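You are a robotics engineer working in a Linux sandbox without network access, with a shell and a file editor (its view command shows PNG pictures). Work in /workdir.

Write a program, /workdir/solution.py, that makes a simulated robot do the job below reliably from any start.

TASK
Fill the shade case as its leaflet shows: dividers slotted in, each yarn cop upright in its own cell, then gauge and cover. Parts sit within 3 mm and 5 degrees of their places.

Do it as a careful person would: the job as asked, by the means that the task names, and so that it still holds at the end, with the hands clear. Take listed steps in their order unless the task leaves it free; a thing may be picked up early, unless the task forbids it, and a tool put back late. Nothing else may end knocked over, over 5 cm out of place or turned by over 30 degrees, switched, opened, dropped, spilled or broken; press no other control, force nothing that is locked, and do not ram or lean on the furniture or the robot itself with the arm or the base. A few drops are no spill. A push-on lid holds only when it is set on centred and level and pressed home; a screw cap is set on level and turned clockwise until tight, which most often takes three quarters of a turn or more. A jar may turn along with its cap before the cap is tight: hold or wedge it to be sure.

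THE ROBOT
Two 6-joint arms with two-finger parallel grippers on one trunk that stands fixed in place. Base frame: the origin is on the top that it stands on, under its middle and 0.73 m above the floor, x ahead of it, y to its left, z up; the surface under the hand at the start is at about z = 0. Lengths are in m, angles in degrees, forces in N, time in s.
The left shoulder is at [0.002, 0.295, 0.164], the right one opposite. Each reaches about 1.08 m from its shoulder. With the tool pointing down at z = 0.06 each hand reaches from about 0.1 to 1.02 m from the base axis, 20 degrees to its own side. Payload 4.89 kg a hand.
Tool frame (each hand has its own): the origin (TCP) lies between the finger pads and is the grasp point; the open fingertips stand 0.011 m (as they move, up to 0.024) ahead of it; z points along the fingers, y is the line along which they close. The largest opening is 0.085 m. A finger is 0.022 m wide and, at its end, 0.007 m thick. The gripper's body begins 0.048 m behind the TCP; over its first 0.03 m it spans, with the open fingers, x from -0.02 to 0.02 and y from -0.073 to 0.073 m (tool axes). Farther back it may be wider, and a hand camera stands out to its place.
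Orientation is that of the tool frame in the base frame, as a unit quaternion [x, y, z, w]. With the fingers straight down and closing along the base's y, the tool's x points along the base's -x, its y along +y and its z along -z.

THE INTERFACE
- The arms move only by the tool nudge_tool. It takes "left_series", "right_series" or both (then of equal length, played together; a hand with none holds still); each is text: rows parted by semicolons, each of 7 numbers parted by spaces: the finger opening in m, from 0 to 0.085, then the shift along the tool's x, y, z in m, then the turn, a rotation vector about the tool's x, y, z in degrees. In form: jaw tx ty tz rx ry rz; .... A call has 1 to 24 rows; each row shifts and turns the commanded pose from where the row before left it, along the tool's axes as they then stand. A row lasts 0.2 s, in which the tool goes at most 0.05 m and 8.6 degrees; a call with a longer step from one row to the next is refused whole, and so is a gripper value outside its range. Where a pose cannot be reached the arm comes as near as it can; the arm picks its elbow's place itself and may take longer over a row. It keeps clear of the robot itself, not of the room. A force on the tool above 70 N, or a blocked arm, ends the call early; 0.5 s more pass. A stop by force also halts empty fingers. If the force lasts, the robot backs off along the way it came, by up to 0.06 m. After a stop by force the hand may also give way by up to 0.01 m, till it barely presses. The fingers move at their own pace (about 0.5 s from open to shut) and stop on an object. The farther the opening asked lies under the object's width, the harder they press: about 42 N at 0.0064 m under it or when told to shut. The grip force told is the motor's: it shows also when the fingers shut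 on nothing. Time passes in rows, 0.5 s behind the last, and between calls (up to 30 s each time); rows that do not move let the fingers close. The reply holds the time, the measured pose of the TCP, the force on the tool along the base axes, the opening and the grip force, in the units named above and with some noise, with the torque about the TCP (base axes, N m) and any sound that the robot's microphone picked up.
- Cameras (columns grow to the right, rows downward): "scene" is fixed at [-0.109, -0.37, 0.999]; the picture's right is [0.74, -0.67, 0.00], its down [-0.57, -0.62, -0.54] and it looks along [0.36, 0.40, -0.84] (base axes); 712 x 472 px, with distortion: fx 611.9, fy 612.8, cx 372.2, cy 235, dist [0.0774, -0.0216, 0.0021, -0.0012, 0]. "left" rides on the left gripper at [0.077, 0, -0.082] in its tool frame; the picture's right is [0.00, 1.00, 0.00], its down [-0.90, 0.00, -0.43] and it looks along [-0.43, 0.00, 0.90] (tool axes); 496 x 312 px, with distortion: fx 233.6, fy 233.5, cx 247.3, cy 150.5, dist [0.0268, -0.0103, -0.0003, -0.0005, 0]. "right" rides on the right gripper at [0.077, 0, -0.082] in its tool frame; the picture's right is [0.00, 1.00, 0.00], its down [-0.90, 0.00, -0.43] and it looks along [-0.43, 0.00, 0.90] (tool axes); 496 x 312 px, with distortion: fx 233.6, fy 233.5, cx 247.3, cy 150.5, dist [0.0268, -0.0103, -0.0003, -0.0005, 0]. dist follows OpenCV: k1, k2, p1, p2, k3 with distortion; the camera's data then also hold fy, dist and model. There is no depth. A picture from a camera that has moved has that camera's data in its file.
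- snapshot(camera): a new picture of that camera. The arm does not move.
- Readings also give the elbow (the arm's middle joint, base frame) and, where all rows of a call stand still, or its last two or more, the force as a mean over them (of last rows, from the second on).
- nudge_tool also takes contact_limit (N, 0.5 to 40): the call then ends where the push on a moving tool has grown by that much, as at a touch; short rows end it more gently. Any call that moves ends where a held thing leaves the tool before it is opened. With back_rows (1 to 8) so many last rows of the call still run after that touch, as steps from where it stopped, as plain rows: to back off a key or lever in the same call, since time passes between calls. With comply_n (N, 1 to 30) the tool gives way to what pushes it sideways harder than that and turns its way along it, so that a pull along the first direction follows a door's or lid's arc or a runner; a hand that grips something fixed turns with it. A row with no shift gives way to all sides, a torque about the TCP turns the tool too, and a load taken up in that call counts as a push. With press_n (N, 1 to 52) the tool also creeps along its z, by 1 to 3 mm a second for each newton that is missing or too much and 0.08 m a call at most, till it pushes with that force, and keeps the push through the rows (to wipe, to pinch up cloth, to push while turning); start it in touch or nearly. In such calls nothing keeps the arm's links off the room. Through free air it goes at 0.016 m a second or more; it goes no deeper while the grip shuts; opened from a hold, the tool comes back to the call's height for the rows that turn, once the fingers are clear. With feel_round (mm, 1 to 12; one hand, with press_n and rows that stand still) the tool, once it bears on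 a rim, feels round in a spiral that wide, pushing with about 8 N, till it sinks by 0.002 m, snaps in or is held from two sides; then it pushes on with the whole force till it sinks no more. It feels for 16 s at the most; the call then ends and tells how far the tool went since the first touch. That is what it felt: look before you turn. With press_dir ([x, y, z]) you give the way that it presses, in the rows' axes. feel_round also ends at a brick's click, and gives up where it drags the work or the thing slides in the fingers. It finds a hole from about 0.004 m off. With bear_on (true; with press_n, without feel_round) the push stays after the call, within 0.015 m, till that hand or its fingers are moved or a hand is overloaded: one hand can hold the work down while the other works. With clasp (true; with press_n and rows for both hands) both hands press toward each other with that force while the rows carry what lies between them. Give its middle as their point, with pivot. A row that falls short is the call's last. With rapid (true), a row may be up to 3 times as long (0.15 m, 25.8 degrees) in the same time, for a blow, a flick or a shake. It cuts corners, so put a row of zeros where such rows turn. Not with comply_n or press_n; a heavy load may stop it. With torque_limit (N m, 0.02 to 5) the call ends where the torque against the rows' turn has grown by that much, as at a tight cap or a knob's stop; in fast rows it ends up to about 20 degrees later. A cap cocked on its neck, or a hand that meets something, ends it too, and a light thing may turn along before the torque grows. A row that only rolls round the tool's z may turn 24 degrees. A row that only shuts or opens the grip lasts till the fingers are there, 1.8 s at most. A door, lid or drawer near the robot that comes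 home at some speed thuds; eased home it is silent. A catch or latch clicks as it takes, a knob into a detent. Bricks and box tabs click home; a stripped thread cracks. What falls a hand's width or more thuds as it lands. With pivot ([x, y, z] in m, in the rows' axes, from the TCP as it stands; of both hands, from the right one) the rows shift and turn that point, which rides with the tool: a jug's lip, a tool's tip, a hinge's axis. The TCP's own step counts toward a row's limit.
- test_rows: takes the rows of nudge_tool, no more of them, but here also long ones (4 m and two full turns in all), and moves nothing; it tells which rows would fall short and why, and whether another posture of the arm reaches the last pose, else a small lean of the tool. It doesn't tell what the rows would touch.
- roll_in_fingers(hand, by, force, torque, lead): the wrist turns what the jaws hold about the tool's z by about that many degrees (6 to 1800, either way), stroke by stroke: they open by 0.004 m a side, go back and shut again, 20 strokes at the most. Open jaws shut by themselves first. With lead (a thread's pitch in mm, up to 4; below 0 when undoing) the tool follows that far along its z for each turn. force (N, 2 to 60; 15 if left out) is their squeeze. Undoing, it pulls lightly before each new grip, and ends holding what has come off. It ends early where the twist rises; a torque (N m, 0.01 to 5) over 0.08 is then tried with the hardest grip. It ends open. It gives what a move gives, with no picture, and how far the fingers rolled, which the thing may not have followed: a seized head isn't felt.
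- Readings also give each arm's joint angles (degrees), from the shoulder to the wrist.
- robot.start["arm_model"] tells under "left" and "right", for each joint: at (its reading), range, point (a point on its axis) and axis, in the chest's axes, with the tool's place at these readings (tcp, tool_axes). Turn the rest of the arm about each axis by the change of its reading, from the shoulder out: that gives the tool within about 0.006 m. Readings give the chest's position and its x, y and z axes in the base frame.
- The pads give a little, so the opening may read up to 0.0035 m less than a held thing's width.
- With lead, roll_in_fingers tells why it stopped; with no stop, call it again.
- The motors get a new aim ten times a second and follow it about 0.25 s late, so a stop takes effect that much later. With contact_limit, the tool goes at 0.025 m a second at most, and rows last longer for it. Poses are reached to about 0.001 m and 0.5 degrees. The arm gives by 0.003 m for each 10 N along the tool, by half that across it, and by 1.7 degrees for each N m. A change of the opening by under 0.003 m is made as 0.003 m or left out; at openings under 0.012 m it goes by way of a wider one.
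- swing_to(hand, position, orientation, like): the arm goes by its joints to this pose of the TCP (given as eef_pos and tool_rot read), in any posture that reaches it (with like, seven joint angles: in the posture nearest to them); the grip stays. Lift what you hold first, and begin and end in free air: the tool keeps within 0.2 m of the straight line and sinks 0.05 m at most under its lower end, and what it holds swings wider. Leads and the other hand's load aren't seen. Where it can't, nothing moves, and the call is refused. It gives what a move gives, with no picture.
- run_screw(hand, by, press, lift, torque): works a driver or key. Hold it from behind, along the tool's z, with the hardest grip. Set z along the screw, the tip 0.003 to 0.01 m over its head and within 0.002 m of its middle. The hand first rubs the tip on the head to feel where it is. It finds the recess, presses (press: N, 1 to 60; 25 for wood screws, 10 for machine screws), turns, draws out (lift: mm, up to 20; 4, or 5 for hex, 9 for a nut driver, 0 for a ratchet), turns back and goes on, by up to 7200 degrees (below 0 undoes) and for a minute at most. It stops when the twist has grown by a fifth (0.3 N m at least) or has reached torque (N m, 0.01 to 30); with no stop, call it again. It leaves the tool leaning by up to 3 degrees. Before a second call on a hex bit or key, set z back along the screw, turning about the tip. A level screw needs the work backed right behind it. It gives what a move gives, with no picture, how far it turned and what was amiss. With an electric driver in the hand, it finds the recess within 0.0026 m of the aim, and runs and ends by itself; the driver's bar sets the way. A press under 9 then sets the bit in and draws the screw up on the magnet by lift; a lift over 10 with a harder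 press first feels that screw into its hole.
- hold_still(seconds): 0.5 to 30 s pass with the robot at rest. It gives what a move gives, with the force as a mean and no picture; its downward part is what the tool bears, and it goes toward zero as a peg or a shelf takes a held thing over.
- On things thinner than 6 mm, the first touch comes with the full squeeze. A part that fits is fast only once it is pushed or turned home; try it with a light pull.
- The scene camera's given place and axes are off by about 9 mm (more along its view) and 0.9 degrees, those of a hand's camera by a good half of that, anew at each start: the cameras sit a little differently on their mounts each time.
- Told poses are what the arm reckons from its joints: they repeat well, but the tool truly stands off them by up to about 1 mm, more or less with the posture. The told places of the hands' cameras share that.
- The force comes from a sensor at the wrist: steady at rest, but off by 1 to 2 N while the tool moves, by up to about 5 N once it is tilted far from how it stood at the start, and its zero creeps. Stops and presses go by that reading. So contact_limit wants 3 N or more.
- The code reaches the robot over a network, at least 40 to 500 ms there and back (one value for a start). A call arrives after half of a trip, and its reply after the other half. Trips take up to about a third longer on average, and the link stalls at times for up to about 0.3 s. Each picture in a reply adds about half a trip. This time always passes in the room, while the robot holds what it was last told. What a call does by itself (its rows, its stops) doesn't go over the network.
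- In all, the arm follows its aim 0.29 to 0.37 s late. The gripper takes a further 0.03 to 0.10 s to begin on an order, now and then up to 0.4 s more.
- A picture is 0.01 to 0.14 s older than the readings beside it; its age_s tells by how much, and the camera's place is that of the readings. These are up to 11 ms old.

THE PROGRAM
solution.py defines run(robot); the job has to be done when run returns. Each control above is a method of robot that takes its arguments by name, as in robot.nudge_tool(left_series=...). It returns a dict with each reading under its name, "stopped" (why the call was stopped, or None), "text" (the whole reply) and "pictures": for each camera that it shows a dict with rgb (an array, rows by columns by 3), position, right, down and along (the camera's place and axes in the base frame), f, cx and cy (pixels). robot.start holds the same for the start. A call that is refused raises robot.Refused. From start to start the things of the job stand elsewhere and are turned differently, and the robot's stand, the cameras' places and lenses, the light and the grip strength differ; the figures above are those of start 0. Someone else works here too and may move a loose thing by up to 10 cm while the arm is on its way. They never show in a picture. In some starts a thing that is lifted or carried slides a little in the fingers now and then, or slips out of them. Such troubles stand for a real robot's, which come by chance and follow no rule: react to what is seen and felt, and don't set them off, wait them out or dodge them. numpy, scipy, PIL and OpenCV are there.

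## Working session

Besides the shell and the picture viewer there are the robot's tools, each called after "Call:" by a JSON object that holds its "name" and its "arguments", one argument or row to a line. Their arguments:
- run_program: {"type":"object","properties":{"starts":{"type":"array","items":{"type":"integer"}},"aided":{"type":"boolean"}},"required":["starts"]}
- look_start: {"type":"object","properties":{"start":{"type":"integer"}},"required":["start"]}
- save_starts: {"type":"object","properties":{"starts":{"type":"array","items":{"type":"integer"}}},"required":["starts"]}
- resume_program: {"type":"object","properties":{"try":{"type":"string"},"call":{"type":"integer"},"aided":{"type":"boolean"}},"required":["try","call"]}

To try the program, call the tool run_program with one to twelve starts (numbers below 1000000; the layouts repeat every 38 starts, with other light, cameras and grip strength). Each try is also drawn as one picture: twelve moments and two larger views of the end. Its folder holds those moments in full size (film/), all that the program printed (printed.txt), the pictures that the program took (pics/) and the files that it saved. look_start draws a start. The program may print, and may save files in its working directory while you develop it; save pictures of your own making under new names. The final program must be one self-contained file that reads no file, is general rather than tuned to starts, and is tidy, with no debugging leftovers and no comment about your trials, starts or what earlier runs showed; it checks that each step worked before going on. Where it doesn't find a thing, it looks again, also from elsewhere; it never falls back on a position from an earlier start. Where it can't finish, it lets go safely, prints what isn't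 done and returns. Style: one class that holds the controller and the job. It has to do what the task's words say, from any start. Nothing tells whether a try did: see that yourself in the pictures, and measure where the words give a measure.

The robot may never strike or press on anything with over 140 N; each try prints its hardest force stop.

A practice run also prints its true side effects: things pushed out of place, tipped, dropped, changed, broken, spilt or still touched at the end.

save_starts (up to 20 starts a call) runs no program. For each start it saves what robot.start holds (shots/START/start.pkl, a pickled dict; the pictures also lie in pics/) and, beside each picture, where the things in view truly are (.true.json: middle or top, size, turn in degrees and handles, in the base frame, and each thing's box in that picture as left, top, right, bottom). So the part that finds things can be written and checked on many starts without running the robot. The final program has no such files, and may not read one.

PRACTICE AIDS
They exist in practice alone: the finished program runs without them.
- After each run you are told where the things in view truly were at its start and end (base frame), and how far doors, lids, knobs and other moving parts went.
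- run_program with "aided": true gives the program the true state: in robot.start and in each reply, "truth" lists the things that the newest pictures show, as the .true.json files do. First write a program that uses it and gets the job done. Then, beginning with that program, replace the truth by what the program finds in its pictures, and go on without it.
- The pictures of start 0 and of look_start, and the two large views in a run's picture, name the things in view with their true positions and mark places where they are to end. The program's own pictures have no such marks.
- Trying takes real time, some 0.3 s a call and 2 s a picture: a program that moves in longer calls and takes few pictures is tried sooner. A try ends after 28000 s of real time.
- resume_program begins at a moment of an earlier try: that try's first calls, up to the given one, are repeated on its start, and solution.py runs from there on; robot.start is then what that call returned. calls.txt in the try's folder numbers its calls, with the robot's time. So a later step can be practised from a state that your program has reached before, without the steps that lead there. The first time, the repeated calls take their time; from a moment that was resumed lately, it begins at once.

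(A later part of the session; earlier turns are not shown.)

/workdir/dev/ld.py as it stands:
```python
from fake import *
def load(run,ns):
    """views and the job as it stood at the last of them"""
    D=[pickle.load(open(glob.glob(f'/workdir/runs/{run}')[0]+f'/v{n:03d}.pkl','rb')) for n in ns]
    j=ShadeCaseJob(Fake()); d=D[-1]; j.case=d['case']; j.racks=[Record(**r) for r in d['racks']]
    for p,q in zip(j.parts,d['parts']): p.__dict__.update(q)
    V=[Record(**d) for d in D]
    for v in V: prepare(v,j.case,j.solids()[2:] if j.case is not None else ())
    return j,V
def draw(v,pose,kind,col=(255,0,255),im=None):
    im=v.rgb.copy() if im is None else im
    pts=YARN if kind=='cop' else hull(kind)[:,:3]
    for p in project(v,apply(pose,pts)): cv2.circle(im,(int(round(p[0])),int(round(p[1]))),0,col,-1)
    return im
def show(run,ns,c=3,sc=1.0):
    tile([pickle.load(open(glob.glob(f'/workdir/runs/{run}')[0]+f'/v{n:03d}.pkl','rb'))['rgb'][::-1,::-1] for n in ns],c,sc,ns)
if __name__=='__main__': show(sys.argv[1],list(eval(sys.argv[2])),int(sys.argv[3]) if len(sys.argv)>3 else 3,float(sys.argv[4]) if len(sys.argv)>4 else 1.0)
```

Call:
{"name": "run_program", "arguments": {
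  "starts": [39,41,51,55,66,71,45,48,38,40,42,43],
  "aided": true
}}

```text
start 39: the program ran to its end; ended at 2371 s after 1088 calls; force stops 0; side effects: none; picture: runs/027_start39/film.png
truly, at the start (base frame, m): long divider middle [0.225, 0.32, 0.026], turned -90.0 degrees; long divider middle [0.275, 0.32, 0.026], turned -90.0 degrees; short divider middle [0.42, -0.12, 0.026], turned 0.0 degrees; short divider middle [0.42, -0.16, 0.026], turned 0.0 degrees; short divider middle [0.42, -0.2, 0.026], turned 0.0 degrees; pink yarn cop middle [0.194, -0.108, 0.044], turned 149.0 degrees; orange yarn cop middle [0.286, -0.258, 0.044], turned 82.0 degrees; yellow yarn cop middle [0.434, -0.271, 0.044], turned -90.0 degrees; teal yarn cop middle [0.321, -0.442, 0.018], turned -180.0 degrees; blue yarn cop middle [0.257, -0.338, 0.044], turned 41.0 degrees; purple yarn cop middle [0.391, -0.453, 0.018], turned 2.0 degrees; white yarn cop middle [0.504, -0.273, 0.044], turned -14.0 degrees; grey yarn cop middle [0.382, -0.272, 0.044], turned -78.0 degrees; brown yarn cop middle [0.264, -0.177, 0.044], turned 16.0 degrees; black yarn cop middle [0.211, -0.252, 0.044], turned 85.0 degrees; brass wraps gauge middle [0.33, 0.34, 0.032], turned -90.0 degrees
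truly, at the end (base frame, m): long divider middle [0.379, 0.04, 0.032], turned -90.0 degrees; long divider middle [0.329, 0.04, 0.032], turned -90.0 degrees; short divider middle [0.354, -0.01, 0.032], turned 0.0 degrees; short divider middle [0.354, 0.04, 0.032], turned 0.0 degrees; short divider middle [0.354, 0.09, 0.032], turned 0.0 degrees; red yarn cop middle [0.404, 0.115, 0.052], turned -102.0 degrees; pink yarn cop middle [0.404, 0.065, 0.052], turned -103.0 degrees; orange yarn cop middle [0.404, 0.014, 0.052], turned 151.0 degrees; yellow yarn cop middle [0.404, -0.034, 0.052], turned -58.0 degrees; green yarn cop middle [0.354, 0.115, 0.052], turned 63.0 degrees; teal yarn cop middle [0.355, 0.065, 0.052], turned 10.0 degrees; blue yarn cop middle [0.354, 0.014, 0.052], turned -152.0 degrees; purple yarn cop middle [0.354, -0.035, 0.052], turned 109.0 degrees; white yarn cop middle [0.303, 0.115, 0.052], turned 2.0 degrees; grey yarn cop middle [0.304, 0.066, 0.052], turned -25.0 degrees; brown yarn cop middle [0.304, 0.016, 0.052], turned 70.0 degrees
solution.py:1111: RuntimeWarning: Mean of empty slice.
  for step in np.argsort(ways[:, :, 2, 3].mean(0)):
  ret = um.true_divide(
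Stopped: the gauge would not stay in its place.
Not done: gauge, cover.

start 41: the program ran to its end; ended at 1418 s after 742 calls; force stops 0; side effects: none; picture: runs/027_start41/film.png
truly, at the start (base frame, m): long divider middle [0.225, 0.32, 0.026], turned -90.0 degrees; long divider middle [0.275, 0.32, 0.026], turned -90.0 degrees; short divider middle [0.42, -0.12, 0.026], turned 0.0 degrees; short divider middle [0.42, -0.16, 0.026], turned 0.0 degrees; short divider middle [0.42, -0.2, 0.026], turned 0.0 degrees; red yarn cop middle [0.459, -0.45, 0.018], turned -1.0 degrees; pink yarn cop middle [0.135, -0.006, 0.018], turned -91.0 degrees; orange yarn cop middle [0.53, -0.16, 0.044], turned -176.0 degrees; yellow yarn cop middle [0.317, -0.443, 0.018], turned -2.0 degrees; green yarn cop middle [0.537, -0.272, 0.044], turned 175.0 degrees; teal yarn cop middle [0.328, -0.275, 0.044], turned -113.0 degrees; blue yarn cop middle [0.187, -0.128, 0.044], turned 0.0 degrees; purple yarn cop middle [0.129, -0.243, 0.018], turned 89.0 degrees; white yarn cop middle [0.467, -0.284, 0.044], turned 176.0 degrees; grey yarn cop middle [0.294, -0.192, 0.044], turned 26.0 degrees; brown yarn cop middle [0.238, -0.28, 0.044], turned -133.0 degrees
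truly, at the end (base frame, m): long divider middle [0.379, 0.039, 0.032], turned -90.0 degrees; long divider middle [0.329, 0.039, 0.032], turned -90.0 degrees; short divider middle [0.354, -0.011, 0.032], turned 0.0 degrees; short divider middle [0.354, 0.09, 0.032], turned 0.0 degrees; short divider middle [0.354, 0.04, 0.032], turned 0.0 degrees; red yarn cop middle [0.404, 0.114, 0.052], turned -50.0 degrees; pink yarn cop middle [0.403, 0.065, 0.052], turned -61.0 degrees; orange yarn cop middle [0.405, 0.015, 0.052], turned -159.0 degrees; yellow yarn cop middle [0.404, -0.036, 0.052], turned -178.0 degrees; green yarn cop middle [0.355, 0.113, 0.052], turned -133.0 degrees; teal yarn cop middle [0.354, 0.065, 0.052], turned -29.0 degrees; blue yarn cop middle [0.354, 0.014, 0.052], turned -95.0 degrees; purple yarn cop middle [0.355, -0.035, 0.052], turned -41.0 degrees; white yarn cop middle [0.304, 0.115, 0.052], turned -95.0 degrees; grey yarn cop middle [0.306, 0.064, 0.052], turned 41.0 degrees; brown yarn cop middle [0.305, 0.013, 0.052], turned -94.0 degrees
The case is filled and covered.

start 51: the program ran to its end; ended at 1375 s after 720 calls; force stops 0; side effects: none; picture: runs/027_start51/film.png
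truly, at the start (base frame, m): long divider middle [0.175, 0.22, 0.026], turned -90.0 degrees; long divider middle [0.225, 0.22, 0.026], turned -90.0 degrees; short divider middle [0.371, -0.22, 0.026], turned 0.0 degrees; short divider middle [0.371, -0.26, 0.026], turned 0.0 degrees; short divider middle [0.371, -0.3, 0.026], turned 0.0 degrees; red yarn cop middle [0.265, -0.536, 0.018], turned 0.0 degrees; pink yarn cop middle [0.141, 0.035, 0.044], turned 171.0 degrees; orange yarn cop middle [0.464, -0.547, 0.018], turned 3.0 degrees; yellow yarn cop middle [0.464, -0.397, 0.044], turned 136.0 degrees; green yarn cop middle [0.24, -0.413, 0.044], turned -159.0 degrees; teal yarn cop middle [0.253, -0.289, 0.044], turned -32.0 degrees; blue yarn cop middle [0.181, -0.303, 0.044], turned -90.0 degrees; purple yarn cop middle [0.072, -0.118, 0.018], turned -85.0 degrees; white yarn cop middle [0.404, -0.412, 0.044], turned 87.0 degrees; grey yarn cop middle [0.157, -0.029, 0.044], turned 104.0 degrees; brown yarn cop middle [0.175, -0.375, 0.044], turned 29.0 degrees
truly, at the end (base frame, m): long divider middle [0.28, -0.061, 0.032], turned -90.0 degrees; long divider middle [0.33, -0.06, 0.032], turned -90.0 degrees; short divider middle [0.305, -0.01, 0.032], turned 0.0 degrees; short divider middle [0.305, -0.06, 0.032], turned 0.0 degrees; short divider middle [0.305, -0.11, 0.032], turned 0.0 degrees; red yarn cop middle [0.356, 0.016, 0.052], turned -145.0 degrees; pink yarn cop middle [0.356, -0.036, 0.052], turned 140.0 degrees; orange yarn cop middle [0.357, -0.085, 0.052], turned 108.0 degrees; yellow yarn cop middle [0.356, -0.135, 0.052], turned -154.0 degrees; green yarn cop middle [0.306, 0.015, 0.052], turned 19.0 degrees; teal yarn cop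 middle [0.306, -0.036, 0.052], turned -33.0 degrees; blue yarn cop middle [0.305, -0.085, 0.052], turned -58.0 degrees; purple yarn cop middle [0.306, -0.135, 0.052], turned -146.0 degrees; white yarn cop middle [0.256, 0.015, 0.052], turned 136.0 degrees; grey yarn cop middle [0.256, -0.037, 0.052], turned 97.0 degrees; brown yarn cop middle [0.255, -0.086, 0.052], turned -132.0 degrees
The case is filled and covered.

start 55: the program ran to its end; ended at 1944 s after 843 calls; force stops 0; side effects: none; picture: runs/027_start55/film.png
truly, at the start (base frame, m): long divider middle [0.225, 0.32, 0.026], turned -90.0 degrees; long divider middle [0.275, 0.32, 0.026], turned -90.0 degrees; short divider middle [0.42, -0.12, 0.026], turned 0.0 degrees; short divider middle [0.42, -0.16, 0.026], turned 0.0 degrees; short divider middle [0.42, -0.2, 0.026], turned 0.0 degrees; red yarn cop middle [0.377, -0.438, 0.018], turned -179.0 degrees; pink yarn cop middle [0.189, -0.076, 0.044], turned -72.0 degrees; orange yarn cop middle [0.476, -0.345, 0.044], turned 59.0 degrees; yellow yarn cop middle [0.473, -0.245, 0.044], turned -155.0 degrees; green yarn cop middle [0.304, -0.438, 0.018], turned 179.0 degrees; teal yarn cop middle [0.528, -0.093, 0.044], turned 172.0 degrees; blue yarn cop middle [0.213, -0.442, 0.018], turned 179.0 degrees; purple yarn cop middle [0.508, -0.029, 0.044], turned -38.0 degrees; white yarn cop middle [0.358, -0.306, 0.044], turned 13.0 degrees; grey yarn cop middle [0.137, 0.043, 0.018], turned -91.0 degrees; brown yarn cop middle [0.532, -0.155, 0.044], turned 120.0 degrees
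truly, at the end (base frame, m): long divider middle [0.329, 0.04, 0.032], turned -90.0 degrees; long divider middle [0.379, 0.04, 0.032], turned -90.0 degrees; short divider middle [0.354, 0.04, 0.032], turned 0.0 degrees; short divider middle [0.354, 0.09, 0.032], turned 0.0 degrees; short divider middle [0.354, -0.01, 0.032], turned 0.0 degrees; red yarn cop middle [0.405, 0.115, 0.052], turned 145.0 degrees; pink yarn cop middle [0.405, 0.064, 0.052], turned -100.0 degrees; orange yarn cop middle [0.406, 0.015, 0.052], turned 107.0 degrees; yellow yarn cop middle [0.406, -0.035, 0.052], turned -156.0 degrees; green yarn cop middle [0.356, 0.115, 0.052], turned -94.0 degrees; teal yarn cop middle [0.355, 0.066, 0.052], turned -117.0 degrees; blue yarn cop middle [0.355, 0.015, 0.052], turned 14.0 degrees; purple yarn cop middle [0.355, -0.035, 0.052], turned 11.0 degrees; white yarn cop middle [0.305, 0.115, 0.052], turned 35.0 degrees; grey yarn cop middle [0.306, 0.065, 0.052], turned 116.0 degrees; brown yarn cop middle [0.305, 0.015, 0.052], turned -179.0 degrees
The case is filled and covered.

start 66: the program ran to its end; ended at 1462 s after 728 calls; force stops 0; side effects: none; picture: runs/027_start66/film.png
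truly, at the start (base frame, m): long divider middle [0.225, 0.32, 0.026], turned -90.0 degrees; long divider middle [0.275, 0.32, 0.026], turned -90.0 degrees; short divider middle [0.42, -0.12, 0.026], turned 0.0 degrees; short divider middle [0.42, -0.16, 0.026], turned 0.0 degrees; short divider middle [0.42, -0.2, 0.026], turned 0.0 degrees; red yarn cop middle [0.304, -0.324, 0.044], turned 43.0 degrees; pink yarn cop middle [0.227, -0.26, 0.044], turned 7.0 degrees; orange yarn cop middle [0.194, 0.085, 0.044], turned 156.0 degrees; yellow yarn cop middle [0.333, -0.25, 0.044], turned -41.0 degrees; green yarn cop middle [0.213, -0.386, 0.044], turned 5.0 degrees; teal yarn cop middle [0.122, -0.175, 0.018], turned 86.0 degrees; blue yarn cop middle [0.19, -0.023, 0.044], turned -141.0 degrees; purple yarn cop middle [0.496, -0.038, 0.044], turned -150.0 degrees; white yarn cop middle [0.534, -0.24, 0.044], turned 99.0 degrees; grey yarn cop middle [0.491, -0.337, 0.044], turned -137.0 degrees; brown yarn cop middle [0.329, -0.446, 0.018], turned 1.0 degrees
truly, at the end (base frame, m): long divider middle [0.329, 0.04, 0.032], turned -90.0 degrees; long divider middle [0.38, 0.04, 0.032], turned -90.0 degrees; short divider middle [0.354, 0.04, 0.032], turned 0.0 degrees; short divider middle [0.354, -0.01, 0.032], turned 0.0 degrees; short divider middle [0.354, 0.09, 0.032], turned 0.0 degrees; red yarn cop middle [0.404, 0.115, 0.052], turned 80.0 degrees; pink yarn cop middle [0.404, 0.065, 0.052], turned 98.0 degrees; orange yarn cop middle [0.404, 0.015, 0.052], turned 137.0 degrees; yellow yarn cop middle [0.406, -0.035, 0.052], turned 23.0 degrees; green yarn cop middle [0.355, 0.115, 0.052], turned 148.0 degrees; teal yarn cop middle [0.354, 0.065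, 0.052], turned -57.0 degrees; blue yarn cop middle [0.354, 0.016, 0.052], turned 176.0 degrees; purple yarn cop middle [0.354, -0.035, 0.052], turned -139.0 degrees; white yarn cop middle [0.306, 0.115, 0.052], turned 104.0 degrees; grey yarn cop middle [0.304, 0.065, 0.052], turned -23.0 degrees; brown yarn cop middle [0.306, 0.015, 0.052], turned 153.0 degrees
The case is filled and covered.

start 71: the program ran to its end; ended at 1455 s after 754 calls; force stops 0; side effects: none; picture: runs/027_start71/film.png
truly, at the start (base frame, m): long divider middle [0.225, 0.32, 0.026], turned -90.0 degrees; long divider middle [0.275, 0.32, 0.026], turned -90.0 degrees; short divider middle [0.42, -0.12, 0.026], turned 0.0 degrees; short divider middle [0.42, -0.16, 0.026], turned 0.0 degrees; short divider middle [0.42, -0.2, 0.026], turned 0.0 degrees; red yarn cop middle [0.262, -0.35, 0.044], turned -15.0 degrees; pink yarn cop middle [0.187, -0.325, 0.044], turned 116.0 degrees; orange yarn cop middle [0.129, -0.268, 0.018], turned -90.0 degrees; yellow yarn cop middle [0.508, -0.363, 0.044], turned 8.0 degrees; green yarn cop middle [0.52, -0.265, 0.044], turned 38.0 degrees; teal yarn cop middle [0.336, -0.297, 0.044], turned 73.0 degrees; blue yarn cop middle [0.258, -0.24, 0.044], turned 69.0 degrees; purple yarn cop middle [0.198, 0.03, 0.044], turned 24.0 degrees; white yarn cop middle [0.434, -0.339, 0.044], turned -90.0 degrees; grey yarn cop middle [0.442, -0.272, 0.044], turned 30.0 degrees; brown yarn cop middle [0.369, -0.437, 0.018], turned 180.0 degrees
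truly, at the end (base frame, m): long divider middle [0.33, 0.04, 0.032], turned -90.0 degrees; long divider middle [0.38, 0.04, 0.032], turned -90.0 degrees; short divider middle [0.355, -0.01, 0.032], turned 0.0 degrees; short divider middle [0.354, 0.04, 0.032], turned 0.0 degrees; short divider middle [0.354, 0.09, 0.032], turned 0.0 degrees; red yarn cop middle [0.405, 0.115, 0.052], turned -87.0 degrees; pink yarn cop middle [0.405, 0.065, 0.052], turned -95.0 degrees; orange yarn cop middle [0.405, 0.015, 0.052], turned 56.0 degrees; yellow yarn cop middle [0.405, -0.035, 0.052], turned 21.0 degrees; green yarn cop middle [0.355, 0.115, 0.052], turned 96.0 degrees; teal yarn cop middle [0.355, 0.064, 0.052], turned 169.0 degrees; blue yarn cop middle [0.354, 0.015, 0.052], turned 132.0 degrees; purple yarn cop middle [0.355, -0.036, 0.052], turned 1.0 degrees; white yarn cop middle [0.304, 0.116, 0.052], turned 5.0 degrees; grey yarn cop middle [0.306, 0.065, 0.052], turned 84.0 degrees; brown yarn cop middle [0.305, 0.014, 0.052], turned -25.0 degrees
The case is filled and covered.

start 45: the program ran to its end; ended at 1436 s after 737 calls; force stops 0; side effects: none; picture: runs/027_start45/film.png
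truly, at the start (base frame, m): long divider middle [0.225, 0.32, 0.026], turned -90.0 degrees; long divider middle [0.275, 0.32, 0.026], turned -90.0 degrees; short divider middle [0.42, -0.12, 0.026], turned 0.0 degrees; short divider middle [0.42, -0.16, 0.026], turned 0.0 degrees; short divider middle [0.42, -0.2, 0.026], turned 0.0 degrees; red yarn cop middle [0.283, -0.307, 0.044], turned 36.0 degrees; pink yarn cop middle [0.125, -0.07, 0.018], turned 86.0 degrees; orange yarn cop middle [0.297, -0.155, 0.044], turned -50.0 degrees; yellow yarn cop middle [0.129, -0.201, 0.018], turned 87.0 degrees; green yarn cop middle [0.426, -0.361, 0.044], turned -84.0 degrees; teal yarn cop middle [0.305, -0.389, 0.044], turned 12.0 degrees; blue yarn cop middle [0.554, -0.219, 0.044], turned -95.0 degrees; purple yarn cop middle [0.207, -0.345, 0.044], turned 142.0 degrees; white yarn cop middle [0.547, -0.284, 0.044], turned 36.0 degrees; grey yarn cop middle [0.5, -0.006, 0.044], turned 147.0 degrees; brown yarn cop middle [0.374, -0.307, 0.044], turned 85.0 degrees
truly, at the end (base frame, m): long divider middle [0.329, 0.039, 0.032], turned -90.0 degrees; long divider middle [0.379, 0.04, 0.032], turned -90.0 degrees; short divider middle [0.354, 0.089, 0.032], turned 0.0 degrees; short divider middle [0.354, 0.04, 0.032], turned 0.0 degrees; short divider middle [0.354, -0.011, 0.032], turned 0.0 degrees; red yarn cop middle [0.404, 0.114, 0.052], turned 33.0 degrees; pink yarn cop middle [0.404, 0.065, 0.052], turned -101.0 degrees; orange yarn cop middle [0.405, 0.016, 0.052], turned 1.0 degrees; yellow yarn cop middle [0.404, -0.035, 0.052], turned -107.0 degrees; green yarn cop middle [0.353, 0.116, 0.052], turned -38.0 degrees; teal yarn cop middle [0.354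, 0.065, 0.052], turned 148.0 degrees; blue yarn cop middle [0.355, 0.014, 0.052], turned -35.0 degrees; purple yarn cop middle [0.354, -0.035, 0.052], turned -89.0 degrees; white yarn cop middle [0.305, 0.114, 0.052], turned 52.0 degrees; grey yarn cop middle [0.303, 0.065, 0.052], turned 164.0 degrees; brown yarn cop middle [0.304, 0.015, 0.052], turned 126.0 degrees
The case is filled and covered.

start 48: the program ran to its end; ended at 1223 s after 660 calls; force stops 0; side effects: none; picture: runs/027_start48/film.png
truly, at the start (base frame, m): long divider middle [0.225, 0.32, 0.026], turned -90.0 degrees; long divider middle [0.275, 0.32, 0.026], turned -90.0 degrees; short divider middle [0.42, -0.12, 0.026], turned 0.0 degrees; short divider middle [0.42, -0.16, 0.026], turned 0.0 degrees; short divider middle [0.42, -0.2, 0.026], turned 0.0 degrees; red yarn cop middle [0.507, -0.366, 0.044], turned -40.0 degrees; pink yarn cop middle [0.443, -0.361, 0.044], turned -120.0 degrees; orange yarn cop middle [0.251, -0.333, 0.044], turned 78.0 degrees; yellow yarn cop middle [0.315, -0.331, 0.044], turned -150.0 degrees; green yarn cop middle [0.248, -0.448, 0.018], turned -4.0 degrees; teal yarn cop middle [0.482, -0.243, 0.044], turned 33.0 degrees; blue yarn cop middle [0.125, -0.227, 0.018], turned 95.0 degrees; purple yarn cop middle [0.418, -0.265, 0.044], turned -46.0 degrees; white yarn cop middle [0.549, -0.221, 0.044], turned -96.0 degrees; grey yarn cop middle [0.517, 0.094, 0.044], turned -106.0 degrees; brown yarn cop middle [0.186, -0.147, 0.044], turned 40.0 degrees
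truly, at the end (base frame, m): long divider middle [0.329, 0.04, 0.032], turned -90.0 degrees; long divider middle [0.379, 0.04, 0.032], turned -90.0 degrees; short divider middle [0.354, 0.09, 0.032], turned 0.0 degrees; short divider middle [0.354, -0.01, 0.032], turned 0.0 degrees; short divider middle [0.354, 0.04, 0.032], turned 0.0 degrees; red yarn cop middle [0.404, 0.115, 0.052], turned -11.0 degrees; pink yarn cop middle [0.405, 0.065, 0.052], turned -14.0 degrees; orange yarn cop middle [0.404, 0.015, 0.052], turned -58.0 degrees; yellow yarn cop middle [0.404, -0.035, 0.052], turned -75.0 degrees; green yarn cop middle [0.354, 0.115, 0.052], turned 124.0 degrees; teal yarn cop middle [0.354, 0.064, 0.052], turned 118.0 degrees; blue yarn cop middle [0.354, 0.016, 0.052], turned -103.0 degrees; purple yarn cop middle [0.355, -0.034, 0.052], turned -44.0 degrees; white yarn cop middle [0.306, 0.116, 0.052], turned -17.0 degrees; grey yarn cop middle [0.304, 0.065, 0.052], turned -75.0 degrees; brown yarn cop middle [0.305, 0.015, 0.052], turned -41.0 degrees
The case is filled and covered.

start 38: the program ran to its end; ended at 1605 s after 766 calls; force stops 0; side effects: none; picture: runs/027_start38/film.png
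truly, at the start (base frame, m): long divider middle [0.225, 0.37, 0.026], turned -90.0 degrees; long divider middle [0.275, 0.37, 0.026], turned -90.0 degrees; short divider middle [0.42, -0.07, 0.026], turned 0.0 degrees; short divider middle [0.42, -0.11, 0.026], turned 0.0 degrees; short divider middle [0.42, -0.15, 0.026], turned 0.0 degrees; red yarn cop middle [0.402, -0.405, 0.018], turned -1.0 degrees; pink yarn cop middle [0.202, -0.013, 0.044], turned 88.0 degrees; orange yarn cop middle [0.491, -0.263, 0.044], turned -149.0 degrees; yellow yarn cop middle [0.434, -0.221, 0.044], turned -90.0 degrees; green yarn cop middle [0.28, -0.339, 0.044], turned 48.0 degrees; teal yarn cop middle [0.375, -0.276, 0.044], turned -100.0 degrees; blue yarn cop middle [0.296, -0.084, 0.044], turned 159.0 degrees; purple yarn cop middle [0.229, -0.272, 0.044], turned 177.0 degrees; white yarn cop middle [0.524, 0.003, 0.044], turned 31.0 degrees; grey yarn cop middle [0.298, -0.157, 0.044], turned -118.0 degrees; brown yarn cop middle [0.498, -0.203, 0.044], turned -12.0 degrees
truly, at the end (base frame, m): long divider middle [0.329, 0.09, 0.032], turned -90.0 degrees; long divider middle [0.379, 0.09, 0.032], turned -90.0 degrees; short divider middle [0.354, 0.09, 0.032], turned 0.0 degrees; short divider middle [0.354, 0.04, 0.032], turned 0.0 degrees; short divider middle [0.354, 0.14, 0.032], turned 0.0 degrees; red yarn cop middle [0.403, 0.165, 0.052], turned -168.0 degrees; pink yarn cop middle [0.406, 0.115, 0.052], turned 48.0 degrees; orange yarn cop middle [0.403, 0.065, 0.052], turned -168.0 degrees; yellow yarn cop middle [0.404, 0.014, 0.052], turned -74.0 degrees; green yarn cop middle [0.355, 0.164, 0.052], turned 149.0 degrees; teal yarn cop middle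 [0.354, 0.114, 0.052], turned -37.0 degrees; blue yarn cop middle [0.354, 0.065, 0.052], turned -178.0 degrees; purple yarn cop middle [0.354, 0.015, 0.052], turned -106.0 degrees; white yarn cop middle [0.305, 0.166, 0.052], turned 52.0 degrees; grey yarn cop middle [0.306, 0.116, 0.052], turned 13.0 degrees; brown yarn cop middle [0.305, 0.064, 0.052], turned -46.0 degrees
The case is filled and covered.

start 40: the program ran to its end; ended at 1226 s after 648 calls; force stops 0; side effects: none; picture: runs/027_start40/film.png
truly, at the start (base frame, m): long divider middle [0.225, 0.32, 0.026], turned -90.0 degrees; long divider middle [0.275, 0.32, 0.026], turned -90.0 degrees; short divider middle [0.42, -0.12, 0.026], turned 0.0 degrees; short divider middle [0.42, -0.16, 0.026], turned 0.0 degrees; short divider middle [0.42, -0.2, 0.026], turned 0.0 degrees; red yarn cop middle [0.493, -0.072, 0.044], turned 53.0 degrees; pink yarn cop middle [0.415, -0.253, 0.044], turned -74.0 degrees; orange yarn cop middle [0.195, -0.352, 0.044], turned -169.0 degrees; yellow yarn cop middle [0.443, -0.446, 0.018], turned -3.0 degrees; green yarn cop middle [0.274, -0.258, 0.044], turned -61.0 degrees; teal yarn cop middle [0.505, -0.366, 0.044], turned -175.0 degrees; blue yarn cop middle [0.354, -0.277, 0.044], turned 109.0 degrees; purple yarn cop middle [0.124, -0.018, 0.018], turned 91.0 degrees; white yarn cop middle [0.227, -0.125, 0.044], turned 161.0 degrees; grey yarn cop middle [0.207, 0.127, 0.044], turned 106.0 degrees; brown yarn cop middle [0.492, -0.26, 0.044], turned -23.0 degrees
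truly, at the end (base frame, m): long divider middle [0.33, 0.04, 0.032], turned -90.0 degrees; long divider middle [0.38, 0.04, 0.032], turned -90.0 degrees; short divider middle [0.354, 0.09, 0.032], turned 0.0 degrees; short divider middle [0.355, -0.01, 0.032], turned 0.0 degrees; short divider middle [0.354, 0.04, 0.032], turned 0.0 degrees; red yarn cop middle [0.405, 0.114, 0.052], turned 55.0 degrees; pink yarn cop middle [0.405, 0.064, 0.052], turned -32.0 degrees; orange yarn cop middle [0.405, 0.015, 0.052], turned -127.0 degrees; yellow yarn cop middle [0.405, -0.034, 0.052], turned 93.0 degrees; green yarn cop middle [0.355, 0.114, 0.052], turned -4.0 degrees; teal yarn cop middle [0.354, 0.063, 0.052], turned -131.0 degrees; blue yarn cop middle [0.355, 0.013, 0.052], turned 165.0 degrees; purple yarn cop middle [0.356, -0.034, 0.052], turned -65.0 degrees; white yarn cop middle [0.306, 0.116, 0.052], turned 164.0 degrees; grey yarn cop middle [0.305, 0.065, 0.052], turned 114.0 degrees; brown yarn cop middle [0.305, 0.015, 0.052], turned 40.0 degrees
The case is filled and covered.

start 42: the program ran to its end; ended at 1420 s after 730 calls; force stops 0; side effects: none; picture: runs/027_start42/film.png
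truly, at the start (base frame, m): long divider middle [0.176, 0.27, 0.026], turned -90.0 degrees; long divider middle [0.226, 0.27, 0.026], turned -90.0 degrees; short divider middle [0.371, -0.17, 0.026], turned 0.0 degrees; short divider middle [0.371, -0.21, 0.026], turned 0.0 degrees; short divider middle [0.371, -0.25, 0.026], turned 0.0 degrees; red yarn cop middle [0.075, -0.178, 0.018], turned 88.0 degrees; pink yarn cop middle [0.265, -0.503, 0.018], turned -178.0 degrees; orange yarn cop middle [0.464, -0.423, 0.044], turned -115.0 degrees; yellow yarn cop middle [0.478, -0.299, 0.044], turned -1.0 degrees; green yarn cop middle [0.189, -0.276, 0.044], turned 81.0 degrees; teal yarn cop middle [0.483, -0.065, 0.044], turned 169.0 degrees; blue yarn cop middle [0.32, -0.317, 0.044], turned 44.0 degrees; purple yarn cop middle [0.144, -0.094, 0.044], turned -47.0 degrees; white yarn cop middle [0.203, -0.19, 0.044], turned 27.0 degrees; grey yarn cop middle [0.15, -0.028, 0.044], turned 162.0 degrees; brown yarn cop middle [0.339, -0.492, 0.018], turned 179.0 degrees
truly, at the end (base frame, m): long divider middle [0.281, -0.01, 0.032], turned -90.0 degrees; long divider middle [0.331, -0.01, 0.032], turned -90.0 degrees; short divider middle [0.306, 0.04, 0.032], turned 0.0 degrees; short divider middle [0.306, -0.01, 0.032], turned 0.0 degrees; short divider middle [0.306, -0.06, 0.032], turned 0.0 degrees; red yarn cop middle [0.355, 0.065, 0.052], turned 49.0 degrees; pink yarn cop middle [0.357, 0.015, 0.052], turned -57.0 degrees; orange yarn cop middle [0.356, -0.035, 0.052], turned -12.0 degrees; yellow yarn cop middle [0.357, -0.085, 0.052], turned 47.0 degrees; green yarn cop middle [0.307, 0.066, 0.052], turned -156.0 degrees; teal yarn cop middle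 [0.305, 0.015, 0.052], turned 125.0 degrees; blue yarn cop middle [0.306, -0.035, 0.052], turned 147.0 degrees; purple yarn cop middle [0.306, -0.085, 0.052], turned -47.0 degrees; white yarn cop middle [0.257, 0.065, 0.052], turned 57.0 degrees; grey yarn cop middle [0.258, 0.015, 0.052], turned 161.0 degrees; brown yarn cop middle [0.257, -0.035, 0.052], turned 18.0 degrees
The case is filled and covered.

start 43: the program ran to its end; ended at 1485 s after 719 calls; force stops 0; side effects: none; picture: runs/027_start43/film.png
truly, at the start (base frame, m): long divider middle [0.176, 0.27, 0.026], turned -90.0 degrees; long divider middle [0.226, 0.27, 0.026], turned -90.0 degrees; short divider middle [0.371, -0.17, 0.026], turned 0.0 degrees; short divider middle [0.371, -0.21, 0.026], turned 0.0 degrees; short divider middle [0.371, -0.25, 0.026], turned 0.0 degrees; pink yarn cop middle [0.142, 0.032, 0.044], turned 47.0 degrees; orange yarn cop middle [0.249, -0.253, 0.044], turned -90.0 degrees; yellow yarn cop middle [0.464, -0.101, 0.044], turned 157.0 degrees; green yarn cop middle [0.075, -0.195, 0.018], turned 93.0 degrees; blue yarn cop middle [0.168, -0.032, 0.044], turned 177.0 degrees; purple yarn cop middle [0.479, -0.287, 0.044], turned 104.0 degrees; white yarn cop middle [0.376, -0.408, 0.044], turned -104.0 degrees; grey yarn cop middle [0.193, -0.207, 0.044], turned -52.0 degrees; brown yarn cop middle [0.163, -0.126, 0.044], turned 89.0 degrees; black yarn cop middle [0.155, -0.291, 0.044], turned 96.0 degrees; brass wraps gauge middle [0.281, 0.29, 0.032], turned -90.0 degrees
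truly, at the end (base frame, m): long divider middle [0.281, -0.011, 0.032], turned -90.0 degrees; long divider middle [0.331, -0.011, 0.032], turned -90.0 degrees; short divider middle [0.306, -0.011, 0.032], turned 0.0 degrees; short divider middle [0.306, -0.061, 0.032], turned 0.0 degrees; short divider middle [0.305, 0.04, 0.032], turned 0.0 degrees; red yarn cop middle [0.355, 0.065, 0.052], turned 40.0 degrees; pink yarn cop middle [0.357, 0.016, 0.052], turned 31.0 degrees; orange yarn cop middle [0.355, -0.035, 0.052], turned -28.0 degrees; yellow yarn cop middle [0.356, -0.085, 0.052], turned 171.0 degrees; green yarn cop middle [0.305, 0.065, 0.052], turned -102.0 degrees; teal yarn cop middle [0.307, 0.014, 0.052], turned -87.0 degrees; blue yarn cop middle [0.306, -0.036, 0.052], turned 169.0 degrees; purple yarn cop middle [0.305, -0.084, 0.052], turned 162.0 degrees; white yarn cop middle [0.256, 0.064, 0.052], turned -51.0 degrees; grey yarn cop middle [0.255, 0.015, 0.052], turned -43.0 degrees; brown yarn cop middle [0.256, -0.035, 0.052], turned 91.0 degrees
The case is filled and covered.
```

```bash
cd /workdir/dev; python dg.py '027_*' | cut -c1-190 | head -150
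```

```text
== 027_start38
[47 111s] identify v10-20 cpu10 missing: []
[100 front long div: STOP 108 stopped in row 4 (right hand): the held thing left the tool; the commanded pose is now the measured one
[100 front long div: SHORT straight<pick<install<run stopped in row 4 (right hand): the held thing left the tool; left [-0.7 0.1 30.7] q [68. 44. 63. 107. 90. -22.] F [-0
[108 242s] LOST front long divider w0.0 at [226.1 369.7 89. ]
[100 front long div: pick None None
[117 263s] identify v25-27 cpu0 missing: [] front long divider [225.1 368.8 25.9] z1.00
[458 blue cop: grip v55 True sh0.10/48 [0.2 0. -0.1] 0.7 err[0.9 -0.1 0.6] tilt0/1
[494 white cop: grip v59 True sh0.31/51 [-0.2 0. -0.2] -0.1 err[-0.4 0.4 -0.3] tilt1/0
[513 grey cop: grip v61 True sh0.16/51 [-0.7 -0. -0.8] 0.8 err[-0.4 -0.9 1. ] tilt1/0
[550 black cop: STOP 560 stopped in row 6 (right hand): the held thing left the tool; the commanded pose is now the measured one
[550 black cop: SHORT straight<pick<install<run stopped in row 6 (right hand): the held thing left the tool; left [0.3 -0.6 24.5] q [-4. 5. 125. 130. 110. 87.] F [0.2, 0.
[560 1150s] LOST black cop w28.5 at [504.7 -392.8 98.7]
[550 black cop: pick None None
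[569 1168s] identify v65-67 cpu0 missing: [] black cop [503.9 -394.3 18. ] z0.00
[569 black cop: grip v69 True sh0.00/44 [0. 0. 0.] 0.0
[569 black cop: down False [0.1 -0.1 41. ]
[586 black cop: confirm v70  False sh0.22/51 moved [3.2 -0.4 -0. ]
[586 black cop: pick None None
[595 1227s] identify v71-73 cpu0 missing: [] black cop [481.7 -264.9 27. ] z0.00
[623 1290s] MEASURE v80 pinches0 whi1.8,-1.2
[639 1325s] MEASURE v85 pinches1 
[691 1424s] MEASURE v93 pinches0 red2.3,0.3 pin1.8,-0.2
[714 1473s] MEASURE v98 pinches2 
   (x1)
AUDIT [] [0.3 0.3 0.3] -0.06 grey cop [2. 0.9 0.5] tilt0 yaw13.0 black cop unseen gauge unseen cover unseen
[766 1605s] END []
== 027_start39
[45 108s] identify v10-20 cpu10 missing: []
[98 front long div: STOP 107 stopped in row 5 (right hand): the held thing left the tool; the commanded pose is now the measured one
[98 front long div: SOUND 107 heard: thud
[98 front long div: SHORT travel<go<carry<put stopped in row 5 (right hand): the held thing left the tool; left [3.8 -151.2 -11.9] q [54. 23. 90. 114. 90. -36.] F [-0.9, 
[98 front long div: travel failed right [107 245s]
[107 245s] LOST front long divider w0.0 at [326.6 191.1 132.2]
[114 262s] identify v25-27 cpu0 missing: [] front long divider [291.5 289. 24.5] z1.00
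[404 yellow cop: STOP 413 stopped in row 5 (right hand): the held thing left the tool; the commanded pose is now the measured one
[404 yellow cop: SOUND 413 heard: thud
[404 yellow cop: SHORT travel<go<carry<put stopped in row 5 (right hand): the held thing left the tool; left [-33.3 221.5 -29.1] q [4. -10. 122. 112. 90. 17.] F [-0.8, -0
[404 yellow cop: travel failed right [413 881s]
[413 881s] LOST yellow cop w28.8 at [438.1 -257. 168.1]
[419 893s] identify v49-51 cpu0 missing: [] yellow cop [436.3 -271.4 43.5] z1.00
[419 yellow cop: grip v53 True sh0.26/47 [0.1 0. -0.3] 0.5 err[0.9 0. -0.1] tilt0/1
[455 green cop: grip v57 True sh0.06/65 [-2.9 0.1 -0. ] 2.0 err[-0.3 1.5 0.6] tilt0/2
[551 purple cop: STOP 560 stopped in row 6 (right hand): the held thing left the tool; the commanded pose is now the measured one
[551 purple cop: SHORT straight<pick<install<run stopped in row 6 (right hand): the held thing left the tool; left [-0.4 0.1 0.9] q [3. 14. 124. 140. 40. 93.] F [0.3, 0.3
[560 1231s] LOST purple cop w28.8 at [515.7 -52.2 122.5]
[551 purple cop: pick None None
[568 1244s] identify v67-69 cpu0 missing: [] purple cop [515.8 -52.4 27. ] z0.00
[586 white cop: grip v73 True sh0.38/47 [1. -0. -0.4] -1.8 err[0.6 0.7 0.4] tilt0/2
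[605 grey cop: grip v75 True sh0.24/51 [-0.3 0. -0.7] 0.5 err[0.7 -0.3 0.5] tilt0/0
[624 brown cop: grip v77 True sh0.35/48 [0. -0.1 -0.4] 0.6 err[1.2 -0.2 0.9] tilt0/1
[670 1458s] MEASURE v84 pinches0 red2.0,-0.6 yel-0.2,-1.8 gre1.8,-2.2 bro-1.9,0.3
[728 1583s] MEASURE v89 pinches7 pin1.9,0.3 whi1.8,-0.4
[764 1663s] MEASURE v94 pinches4 
[764 gauge: STOP 772 stopped in row 4 (right hand): the held thing left the tool; the commanded pose is now the measured one
[764 gauge: SHORT straight<pick<install<run stopped in row 4 (right hand): the held thing left the tool; left [0.5 -0.3 35.4] q [61. 47. 55. 102. 90. -29.] F [-0.6, -0.7,
[772 1682s] LOST gauge w0.0 at [329.9 339.3 92.3]
[764 gauge: pick None None
[781 1705s] identify v96-98 cpu0 missing: ['gauge']
[788 1724s] identify v99-101 cpu0 missing: [] gauge [457. 510.4 23. ] z1.00
[788 cover: pick None None
[804 gauge: confirm v104  False sh0.00/75 moved [0. 0. 0.] err[126. 170.4 -9. ] tilt4/0
[804 gauge: pick None None
[812 1772s] identify v105-107 cpu0 missing: ['gauge']
   (x1)
[827 1805s] identify v111-113 cpu0 missing: [] gauge [668.9 344. 32. ] z1.00
[827 cover: pick None None
[847 gauge: confirm v116  False sh0.00/74 moved [0. 0. 0.] err[337.9 4. -0. ] tilt4/0
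[847 gauge: pick None None
[855 1865s] identify v117-119 cpu0 missing: ['gauge']
   (x1)
[869 1904s] identify v123-124 cpu0 missing: [] gauge [639.4 473.5 32. ] z1.00
[869 cover: down False [-0.4 0.7 42. ]
[869 cover: pick None None
[892 gauge: confirm v127  False sh0.00/74 moved [0. 0. 0.] err[308.4 133.5 -0. ] tilt4/0
[892 gauge: pick None None
[900 1966s] identify v128-130 cpu0 missing: ['gauge']
   (x4)
[954 2104s] identify v143-151 cpu1 missing: [] gauge [675.4 316.8 11.4] z-0.00
[954 cover: pick None None
   (x6)
AUDIT [] [0.1 -0. 0.6] -0.07 black cop unseen gauge unseen cover unseen
[1088 2371s] END ['gauge', 'cover']
== 027_start40
[45 97s] identify v10-20 cpu13 missing: []
[318 pink cop: grip v39 True sh0.20/50 [0. 0.4 -0.1] -0.3 err[-0.5 0.6 -0.3] tilt0/0
[336 orange cop: grip v41 True sh0.10/63 [0.8 0.5 -0.6] 0.4 err[-0.1 0.8 0.9] tilt1/1
[353 yellow cop: grip v43 True sh0.27/45 [-0.6 -0.4 -0.1] -0.3 err[-0.4 1.5 0. ] tilt90/90
[428 blue cop: grip v51 True sh0.16/50 [0. 0.5 0.1] 0.9 err[-0. 1. -0.9] tilt0/1
[538 black cop: grip v63 True sh0.08/51 [-1.3 0.4 1.1] -1.8
[564 1070s] MEASURE v68 pinches0 
[618 1165s] MEASURE v77 pinches0 whi1.4,1.2
AUDIT [] [-0.3 0.5 -0.3] 0.05 black cop unseen gauge unseen cover unseen
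[648 1226s] END []
== 027_start41
[45 94s] identify v10-20 cpu9 missing: []
[346 pink cop: grip v41 True sh0.21/34 [0.3 0.3 -0.2] 0.4 err[0.1 -1.6 0.5] tilt90/89
   (x1)
[384 orange cop: grip v45 True sh0.19/48 [0.6 0.5 0.3] 0.9 err[0. -0.5 -0.5] tilt0/1
[462 teal cop: grip v53 True sh0.00/45 [0.4 0.3 0.7] 1.3 err[0.6 0.6 -0.5] tilt0/1
[498 purple cop: grip v57 True sh0.08/65 [1. -0.2 0.3] 0.4 err[-0.9 0.5 3.4] tilt0/0
[517 white cop: grip v59 True sh0.28/47 [0. 0. 0.] 0.0 err[0.7 -0.4 0.2] tilt0/0
[574 1077s] LOST black cop w28.4 at [219.4 -443.1 18. ]
[567 black cop: pick None None
[583 1099s] identify v65-66 cpu0 missing: [] black cop [261.4 -504.4 18. ] z0.00
[636 1211s] MEASURE v75 pinches0 
[636 cover: pick None None
[709 1343s] MEASURE v85 pinches0 
AUDIT [] [0.6 -0.4 -0.5] 0.04 black cop unseen gauge unseen cover unseen
[742 1418s] END []
== 027_start42
[45 98s] identify v10-20 cpu11 missing: []
[312 red cop: travel failed right [312 588s]
   (x1)
[353 pink cop: grip v41 True sh0.12/64 [2.3 0.4 0.8] -1.8 err[-1.1 -0.5 4.1] tilt3/2
[390 yellow cop: confirm v44  False sh0.00/69 moved [0. 0. 0.] err[-31.8 -44.1 -0.5] tilt0/0
[390 yellow cop: pick None None
[398 782s] identify v45-47 cpu0 missing: [] yellow cop [509.6 -253.6 43.5] z1.00
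[398 yellow cop: grip v49 True sh0.24/45 [0.1 -0.1 0.2] 1.4 err[-0.3 0.1 -0.2] tilt0/1
[450 blue cop: grip v55 True sh0.00/47 [0.3 -0.3 -0.1] 0.9 err[-0.2 0.9 0.1] tilt1/1
[468 purple cop: grip v57 True sh0.09/46 [-0.3 -0.3 -0.2] 1.2 err[-0.3 0.9 0.7] tilt0/1
[487 white cop: grip v59 True sh0.32/47 [0.1 0.1 -0. ] 0.5 err[-0.9 0. -0.2] tilt0/1
[593 1148s] MEASURE v72 pinches0 blu1.0,-1.5 pur1.5,-1.6 bla1.0,1.6
[629 1221s] MEASURE v77 pinches4 
[682 1316s] MEASURE v85 pinches0 tea1.3,-1.3
[700 1354s] MEASURE v90 pinches1 
AUDIT [] [-0.2 0.2 -0.4] 0.32 grey cop [2.1 0.3 0.5] tilt0 yaw161.0 black cop unseen gauge unseen cover unseen
[730 1420s] END []
== 027_start43
[45 106s] identify v10-20 cpu12 missing: []
[350 pink cop: grip v41 True sh0.14/49 [0.2 0.2 -0.1] 0.0 err[0.2 -1.5 0.7] tilt0/0
[401 green cop: STOP 410 stopped in row 7 (left hand): the held thing left the tool; the commanded pose is now the measured one
[401 green cop: SOUND 410 heard: thud
[401 green cop: SHORT straight<pick<install<run stopped in row 7 (left hand): the held thing left the tool; left [-0.4 -0.2 -0.2] q [91. 27. 95. 119. 125. 94.] F [0.3, -1
[410 839s] LOST green cop w28.8 at [72.9 -195.3 123. ]
[401 green cop: pick None None
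[420 866s] identify v47-49 cpu0 missing: [] green cop [67.7 -196. 18. ] z0.00
[499 white cop: grip v59 True sh0.54/48 [0.7 0.3 -0.1] -1.1 err[0.8 -0.1 0.3] tilt0/1
[516 grey cop: grip v61 True sh0.27/49 [-0.3 0.2 -0.5] 0.5 err[1. -0.8 1. ] tilt0/1
[553 black cop: grip v65 True sh0.17/48 [0.2 -0.3 -0.3] 1.1
[584 1205s] MEASURE v70 pinches0 blu-1.4,1.4
[601 1242s] MEASURE v75 pinches1 
[654 1343s] MEASURE v83 pinches0 gre0.3,-1.8
[688 1416s] MEASURE v88 pinches4 
AUDIT [] [0.3 0.4 0.5] 0.17 black cop unseen gauge unseen cover unseen
[719 1485s] END []
== 027_start45
[45 99s] identify v10-20 cpu11 missing: []
[387 yellow cop: grip v45 False sh0.13/69 [3.7 0.4 4.3] -17.9 err[-1.2 -1.6 4.2] tilt15/18
[387 yellow cop: grip v46 True sh0.13/68 [2. -0.1 -0.4] 1.3 err[0.6 -0.3 6.4] tilt3/1
```

```bash
cd /workdir/dev; python dg.py '027_*' | grep -v 'grip v.* True' | cut -c1-170 | awk '/== 027_start45/{f=1} f' | head -90
```

```text
== 027_start45
[45 99s] identify v10-20 cpu11 missing: []
[387 yellow cop: grip v45 False sh0.13/69 [3.7 0.4 4.3] -17.9 err[-1.2 -1.6 4.2] tilt15/18
[387 yellow cop: down False [0.6 -0. 6.6]
[545 black cop: pick None None
[598 1161s] MEASURE v71 pinches0 pin1.4,1.7
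[616 1196s] MEASURE v76 pinches1 gre-1.7,-0.8
[634 1231s] MEASURE v81 pinches1 
[634 cover: pick None None
[705 1366s] MEASURE v91 pinches0 
AUDIT [] [0.1 1.2 0. ] 0.06 black cop unseen gauge unseen cover unseen
[737 1436s] END []
== 027_start48
[45 95s] identify v10-20 cpu11 missing: []
[554 1028s] MEASURE v66 pinches0 
[605 1115s] MEASURE v74 pinches0 gre1.8,-0.1
[630 1161s] MEASURE v79 pinches2 
AUDIT [] [0.2 0.7 -0. ] 0.14 white cop [2.2 1.1 0.5] tilt0 yaw-17.0 black cop unseen gauge unseen cover unseen
[660 1223s] END []
== 027_start51
[46 97s] identify v10-20 cpu11 missing: []
[608 1162s] MEASURE v70 pinches0 bla-1.6,-2.0
[624 1193s] MEASURE v75 pinches1 
[624 cover: pick None None
[694 1317s] MEASURE v85 pinches0 
AUDIT [] [0.6 -0.5 -0.5] 0.30 black cop unseen gauge unseen cover unseen
[720 1375s] END []
== 027_start55
[45 114s] identify v10-20 cpu10 missing: []
[45 back long divi: slot False calls 30 [-3.1 -7.9 34.8]
[45 back long divi: LEVEL [0. -0. 2.2]
[290 right short di: slot False calls 50 [-0.7 0.4 4.3]
[290 right short di: LEVEL [0. -0. 8.7]
[418 red cop: STOP 429 stopped in row 10 (right hand): the held thing left the tool; the commanded pose is now the measured one
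[418 red cop: SOUND 429 heard: thud
[418 red cop: SHORT travel<go<carry<put stopped in row 10 (right hand): the held thing left the tool left [57.9 298.7 -29.4] q [19. 0. 111. 84. 88. 80.] F [-0.6, -0.8, -0
[418 red cop: travel failed right [429 963s]
[429 963s] LOST red cop w28.8 at [325.8 -165.1 170.7]
[435 976s] identify v41-43 cpu0 missing: [] red cop [285.3 -199.3 27. ] z0.00
[745 1712s] MEASURE v80 pinches0 tea-0.2,1.8 whi1.5,1.8
[762 1754s] MEASURE v85 pinches1 
   (x1)
AUDIT [] [0.3 -0. -0.6] -0.25 yellow cop [2.3 0.2 0.5] tilt0 yaw-156.0 black cop unseen gauge unseen cover unseen
[843 1944s] END []
== 027_start66
[45 102s] identify v10-20 cpu10 missing: []
[537 black cop: SHORT straight<pick<install<run left [-10.1 -0.4 -14.7] q [63. 44. 77. 104. 58. -119.] F [0.7, -1.0, -1.0]
[537 black cop: pick None None
[554 1096s] identify v61-63 cpu0 missing: [] black cop [122. -293.2 18. ] z0.00
[554 black cop: SHORT straight<pick<install<run left [-0.4 -2.8 -8.9] q [72. 35. 97. 145. 81. 75.] F [0.1, -0.2, -0.1]
[554 black cop: pick None None
[567 1134s] identify v65-66 cpu0 missing: [] black cop [122.1 -293.2 18. ] z0.00
[567 black cop: grip v68 False sh0.00/32 [2.3 0.3 5.3] -19.6
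[618 1247s] MEASURE v76 pinches0 
[670 1344s] MEASURE v84 pinches0 gre1.8,0.7 tea1.1,1.5
[696 1393s] MEASURE v89 pinches2 
AUDIT [] [0.5 0.3 0.1] 0.15 black cop unseen gauge unseen cover unseen
[728 1462s] END []
== 027_start71
[45 97s] identify v10-20 cpu10 missing: []
[146 left short div: slot False calls 51 [-0.1 1. 3.6]
[146 left short div: LEVEL [0. -0. 3.4]
[631 1216s] MEASURE v69 pinches0 ora1.3,1.7
[649 1252s] MEASURE v74 pinches1 
[704 1348s] MEASURE v82 pinches0 pin1.4,1.2 bla0.2,1.8
[721 1380s] MEASURE v87 pinches1 
AUDIT [] [0.8 0.2 -0.6] -0.07 black cop unseen gauge unseen cover unseen
[754 1455s] END []
```

```bash
cd /workdir/dev; python smp.py '026_*' gauge 3; cat tile.py; cat t_wood.py; cat fake.py
```

```text
026_start4 gauge [] [ 0.53 -0.2   0.17]
026_start19 gauge [] [0.31 0.03 0.15]
026_start21 gauge [] [0.27 0.04 0.13]
026_start23 gauge [] [ 0.22 -0.01  0.13]
026_start26 gauge ([0.325, 0.204, 0.032], -90.0, 0) [0.29 0.09 0.14]
026_start27 gauge [] [0.32 0.22 0.15]
026_start29 gauge [] [0.33 0.21 0.15]
026_start31 gauge [] [0.32 0.17 0.15]
026_start32 gauge [] [0.31 0.13 0.15]
import sys,cv2,numpy as np
# tile.py out cols scale rot files...
out,c,sc,rot=sys.argv[1],int(sys.argv[2]),float(sys.argv[3]),int(sys.argv[4])
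ims=[]
for f in sys.argv[5:]:
    im=cv2.imread(f)
    if rot: im=im[::-1,::-1].copy()
    im=cv2.resize(im,None,fx=sc,fy=sc,interpolation=cv2.INTER_CUBIC if sc>1 else cv2.INTER_AREA)
    cv2.putText(im,f.split('/')[-1][:-4],(5,18),0,0.55,(0,0,255),2)
    ims.append(im)
H=max(i.shape[0] for i in ims);W=max(i.shape[1] for i in ims)
ims=[np.pad(i,((0,H-i.shape[0]),(0,W-i.shape[1]),(0,0))) for i in ims]
while len(ims)%c: ims.append(np.zeros_like(ims[0]))
cv2.imwrite(out,np.vstack([np.hstack(ims[i:i+c]) for i in range(0,len(ims),c)]))
from smp import *
ims=[]
for run,key,col in (('025_start2','div','wood'),('025_start14','div','wood'),('025_start25','div','wood'),('026_start32','div','wood'),('025_start6','div','wood'),('026_start24','div','wood'),('026_start23','gauge','shiny'),('026_start32','gauge','shiny'),('026_start4','gauge','shiny'),('026_start29','cover','frame')):
    S=[s for s in samples() if s[0]==run and key in s[1]]
    j,V=load(run,[S[0][2][0]]); v=V[0]
    g=lambda a:np.repeat(np.clip(a*255,0,255).astype('u1')[...,None],3,2)
    ims+=[v.rgb,g(likeness(v,col))]
tile(ims,4,0.76)
from off import *
import json
class Fake:
    """kinematic robot"""
    class Refused(Exception): pass
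    def __init__(s):
        s.q={h:RESTS[0].copy() for h in HANDS}; s.w={h:OPEN for h in HANDS}; s.rows=0; s.start=s.read()
    def read(s):
        d={'stopped':None}
        for h in HANDS:
            T=arm_shape(h,s.q[h])[0]; d[h+'_eef_pos']=T[:3,3]; d[h+'_tool_rot']=Rotation.from_matrix(T[:3,:3]).as_quat(); d[h+'_joint angles']=np.insert(np.degrees(s.q[h]),2,0); d[h+'_width']=s.w[h]
        return d
    def nudge_tool(s,**k):
        for h in HANDS:
            if h+'_series' in k:
                T=arm_shape(h,s.q[h])[0]
                for r in k[h+'_series'].split(';'):
                    v=np.array(r.split(),float); assert np.linalg.norm(v[1:4])<=.05 and np.linalg.norm(v[4:])<=8.6,v
                    T=T@nudged(np.r_[v[1:4],np.radians(v[4:])]); s.w[h]=v[0]; s.rows+=1
                    q=joints_for(h,T)
                    if not np.isnan(q).any(): s.q[h]=q
        return s.read()
def layout(n):
    T={}
    for f in glob.glob(f'/workdir/shots/{n}/pics/*.true.json'):
        for t in json.load(open(f))['things']: T[(t['name'],tuple(t['centre']))]=t
    for d in SURV:
        if d['n']==n:
            for t in d['truth']: T[(t['name'],tuple(t['centre']))]=t
    T=list(T.values()); sd=[t for t in T if 'short' in t['name']]
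    C=np.array([sd[0]['centre'][0]-0.0644,max(t['centre'][1] for t in sd)+0.16,0])
    return C,T
SURV=[dict(n=d['n'],truth=d['truth']) for d in ready()]
```

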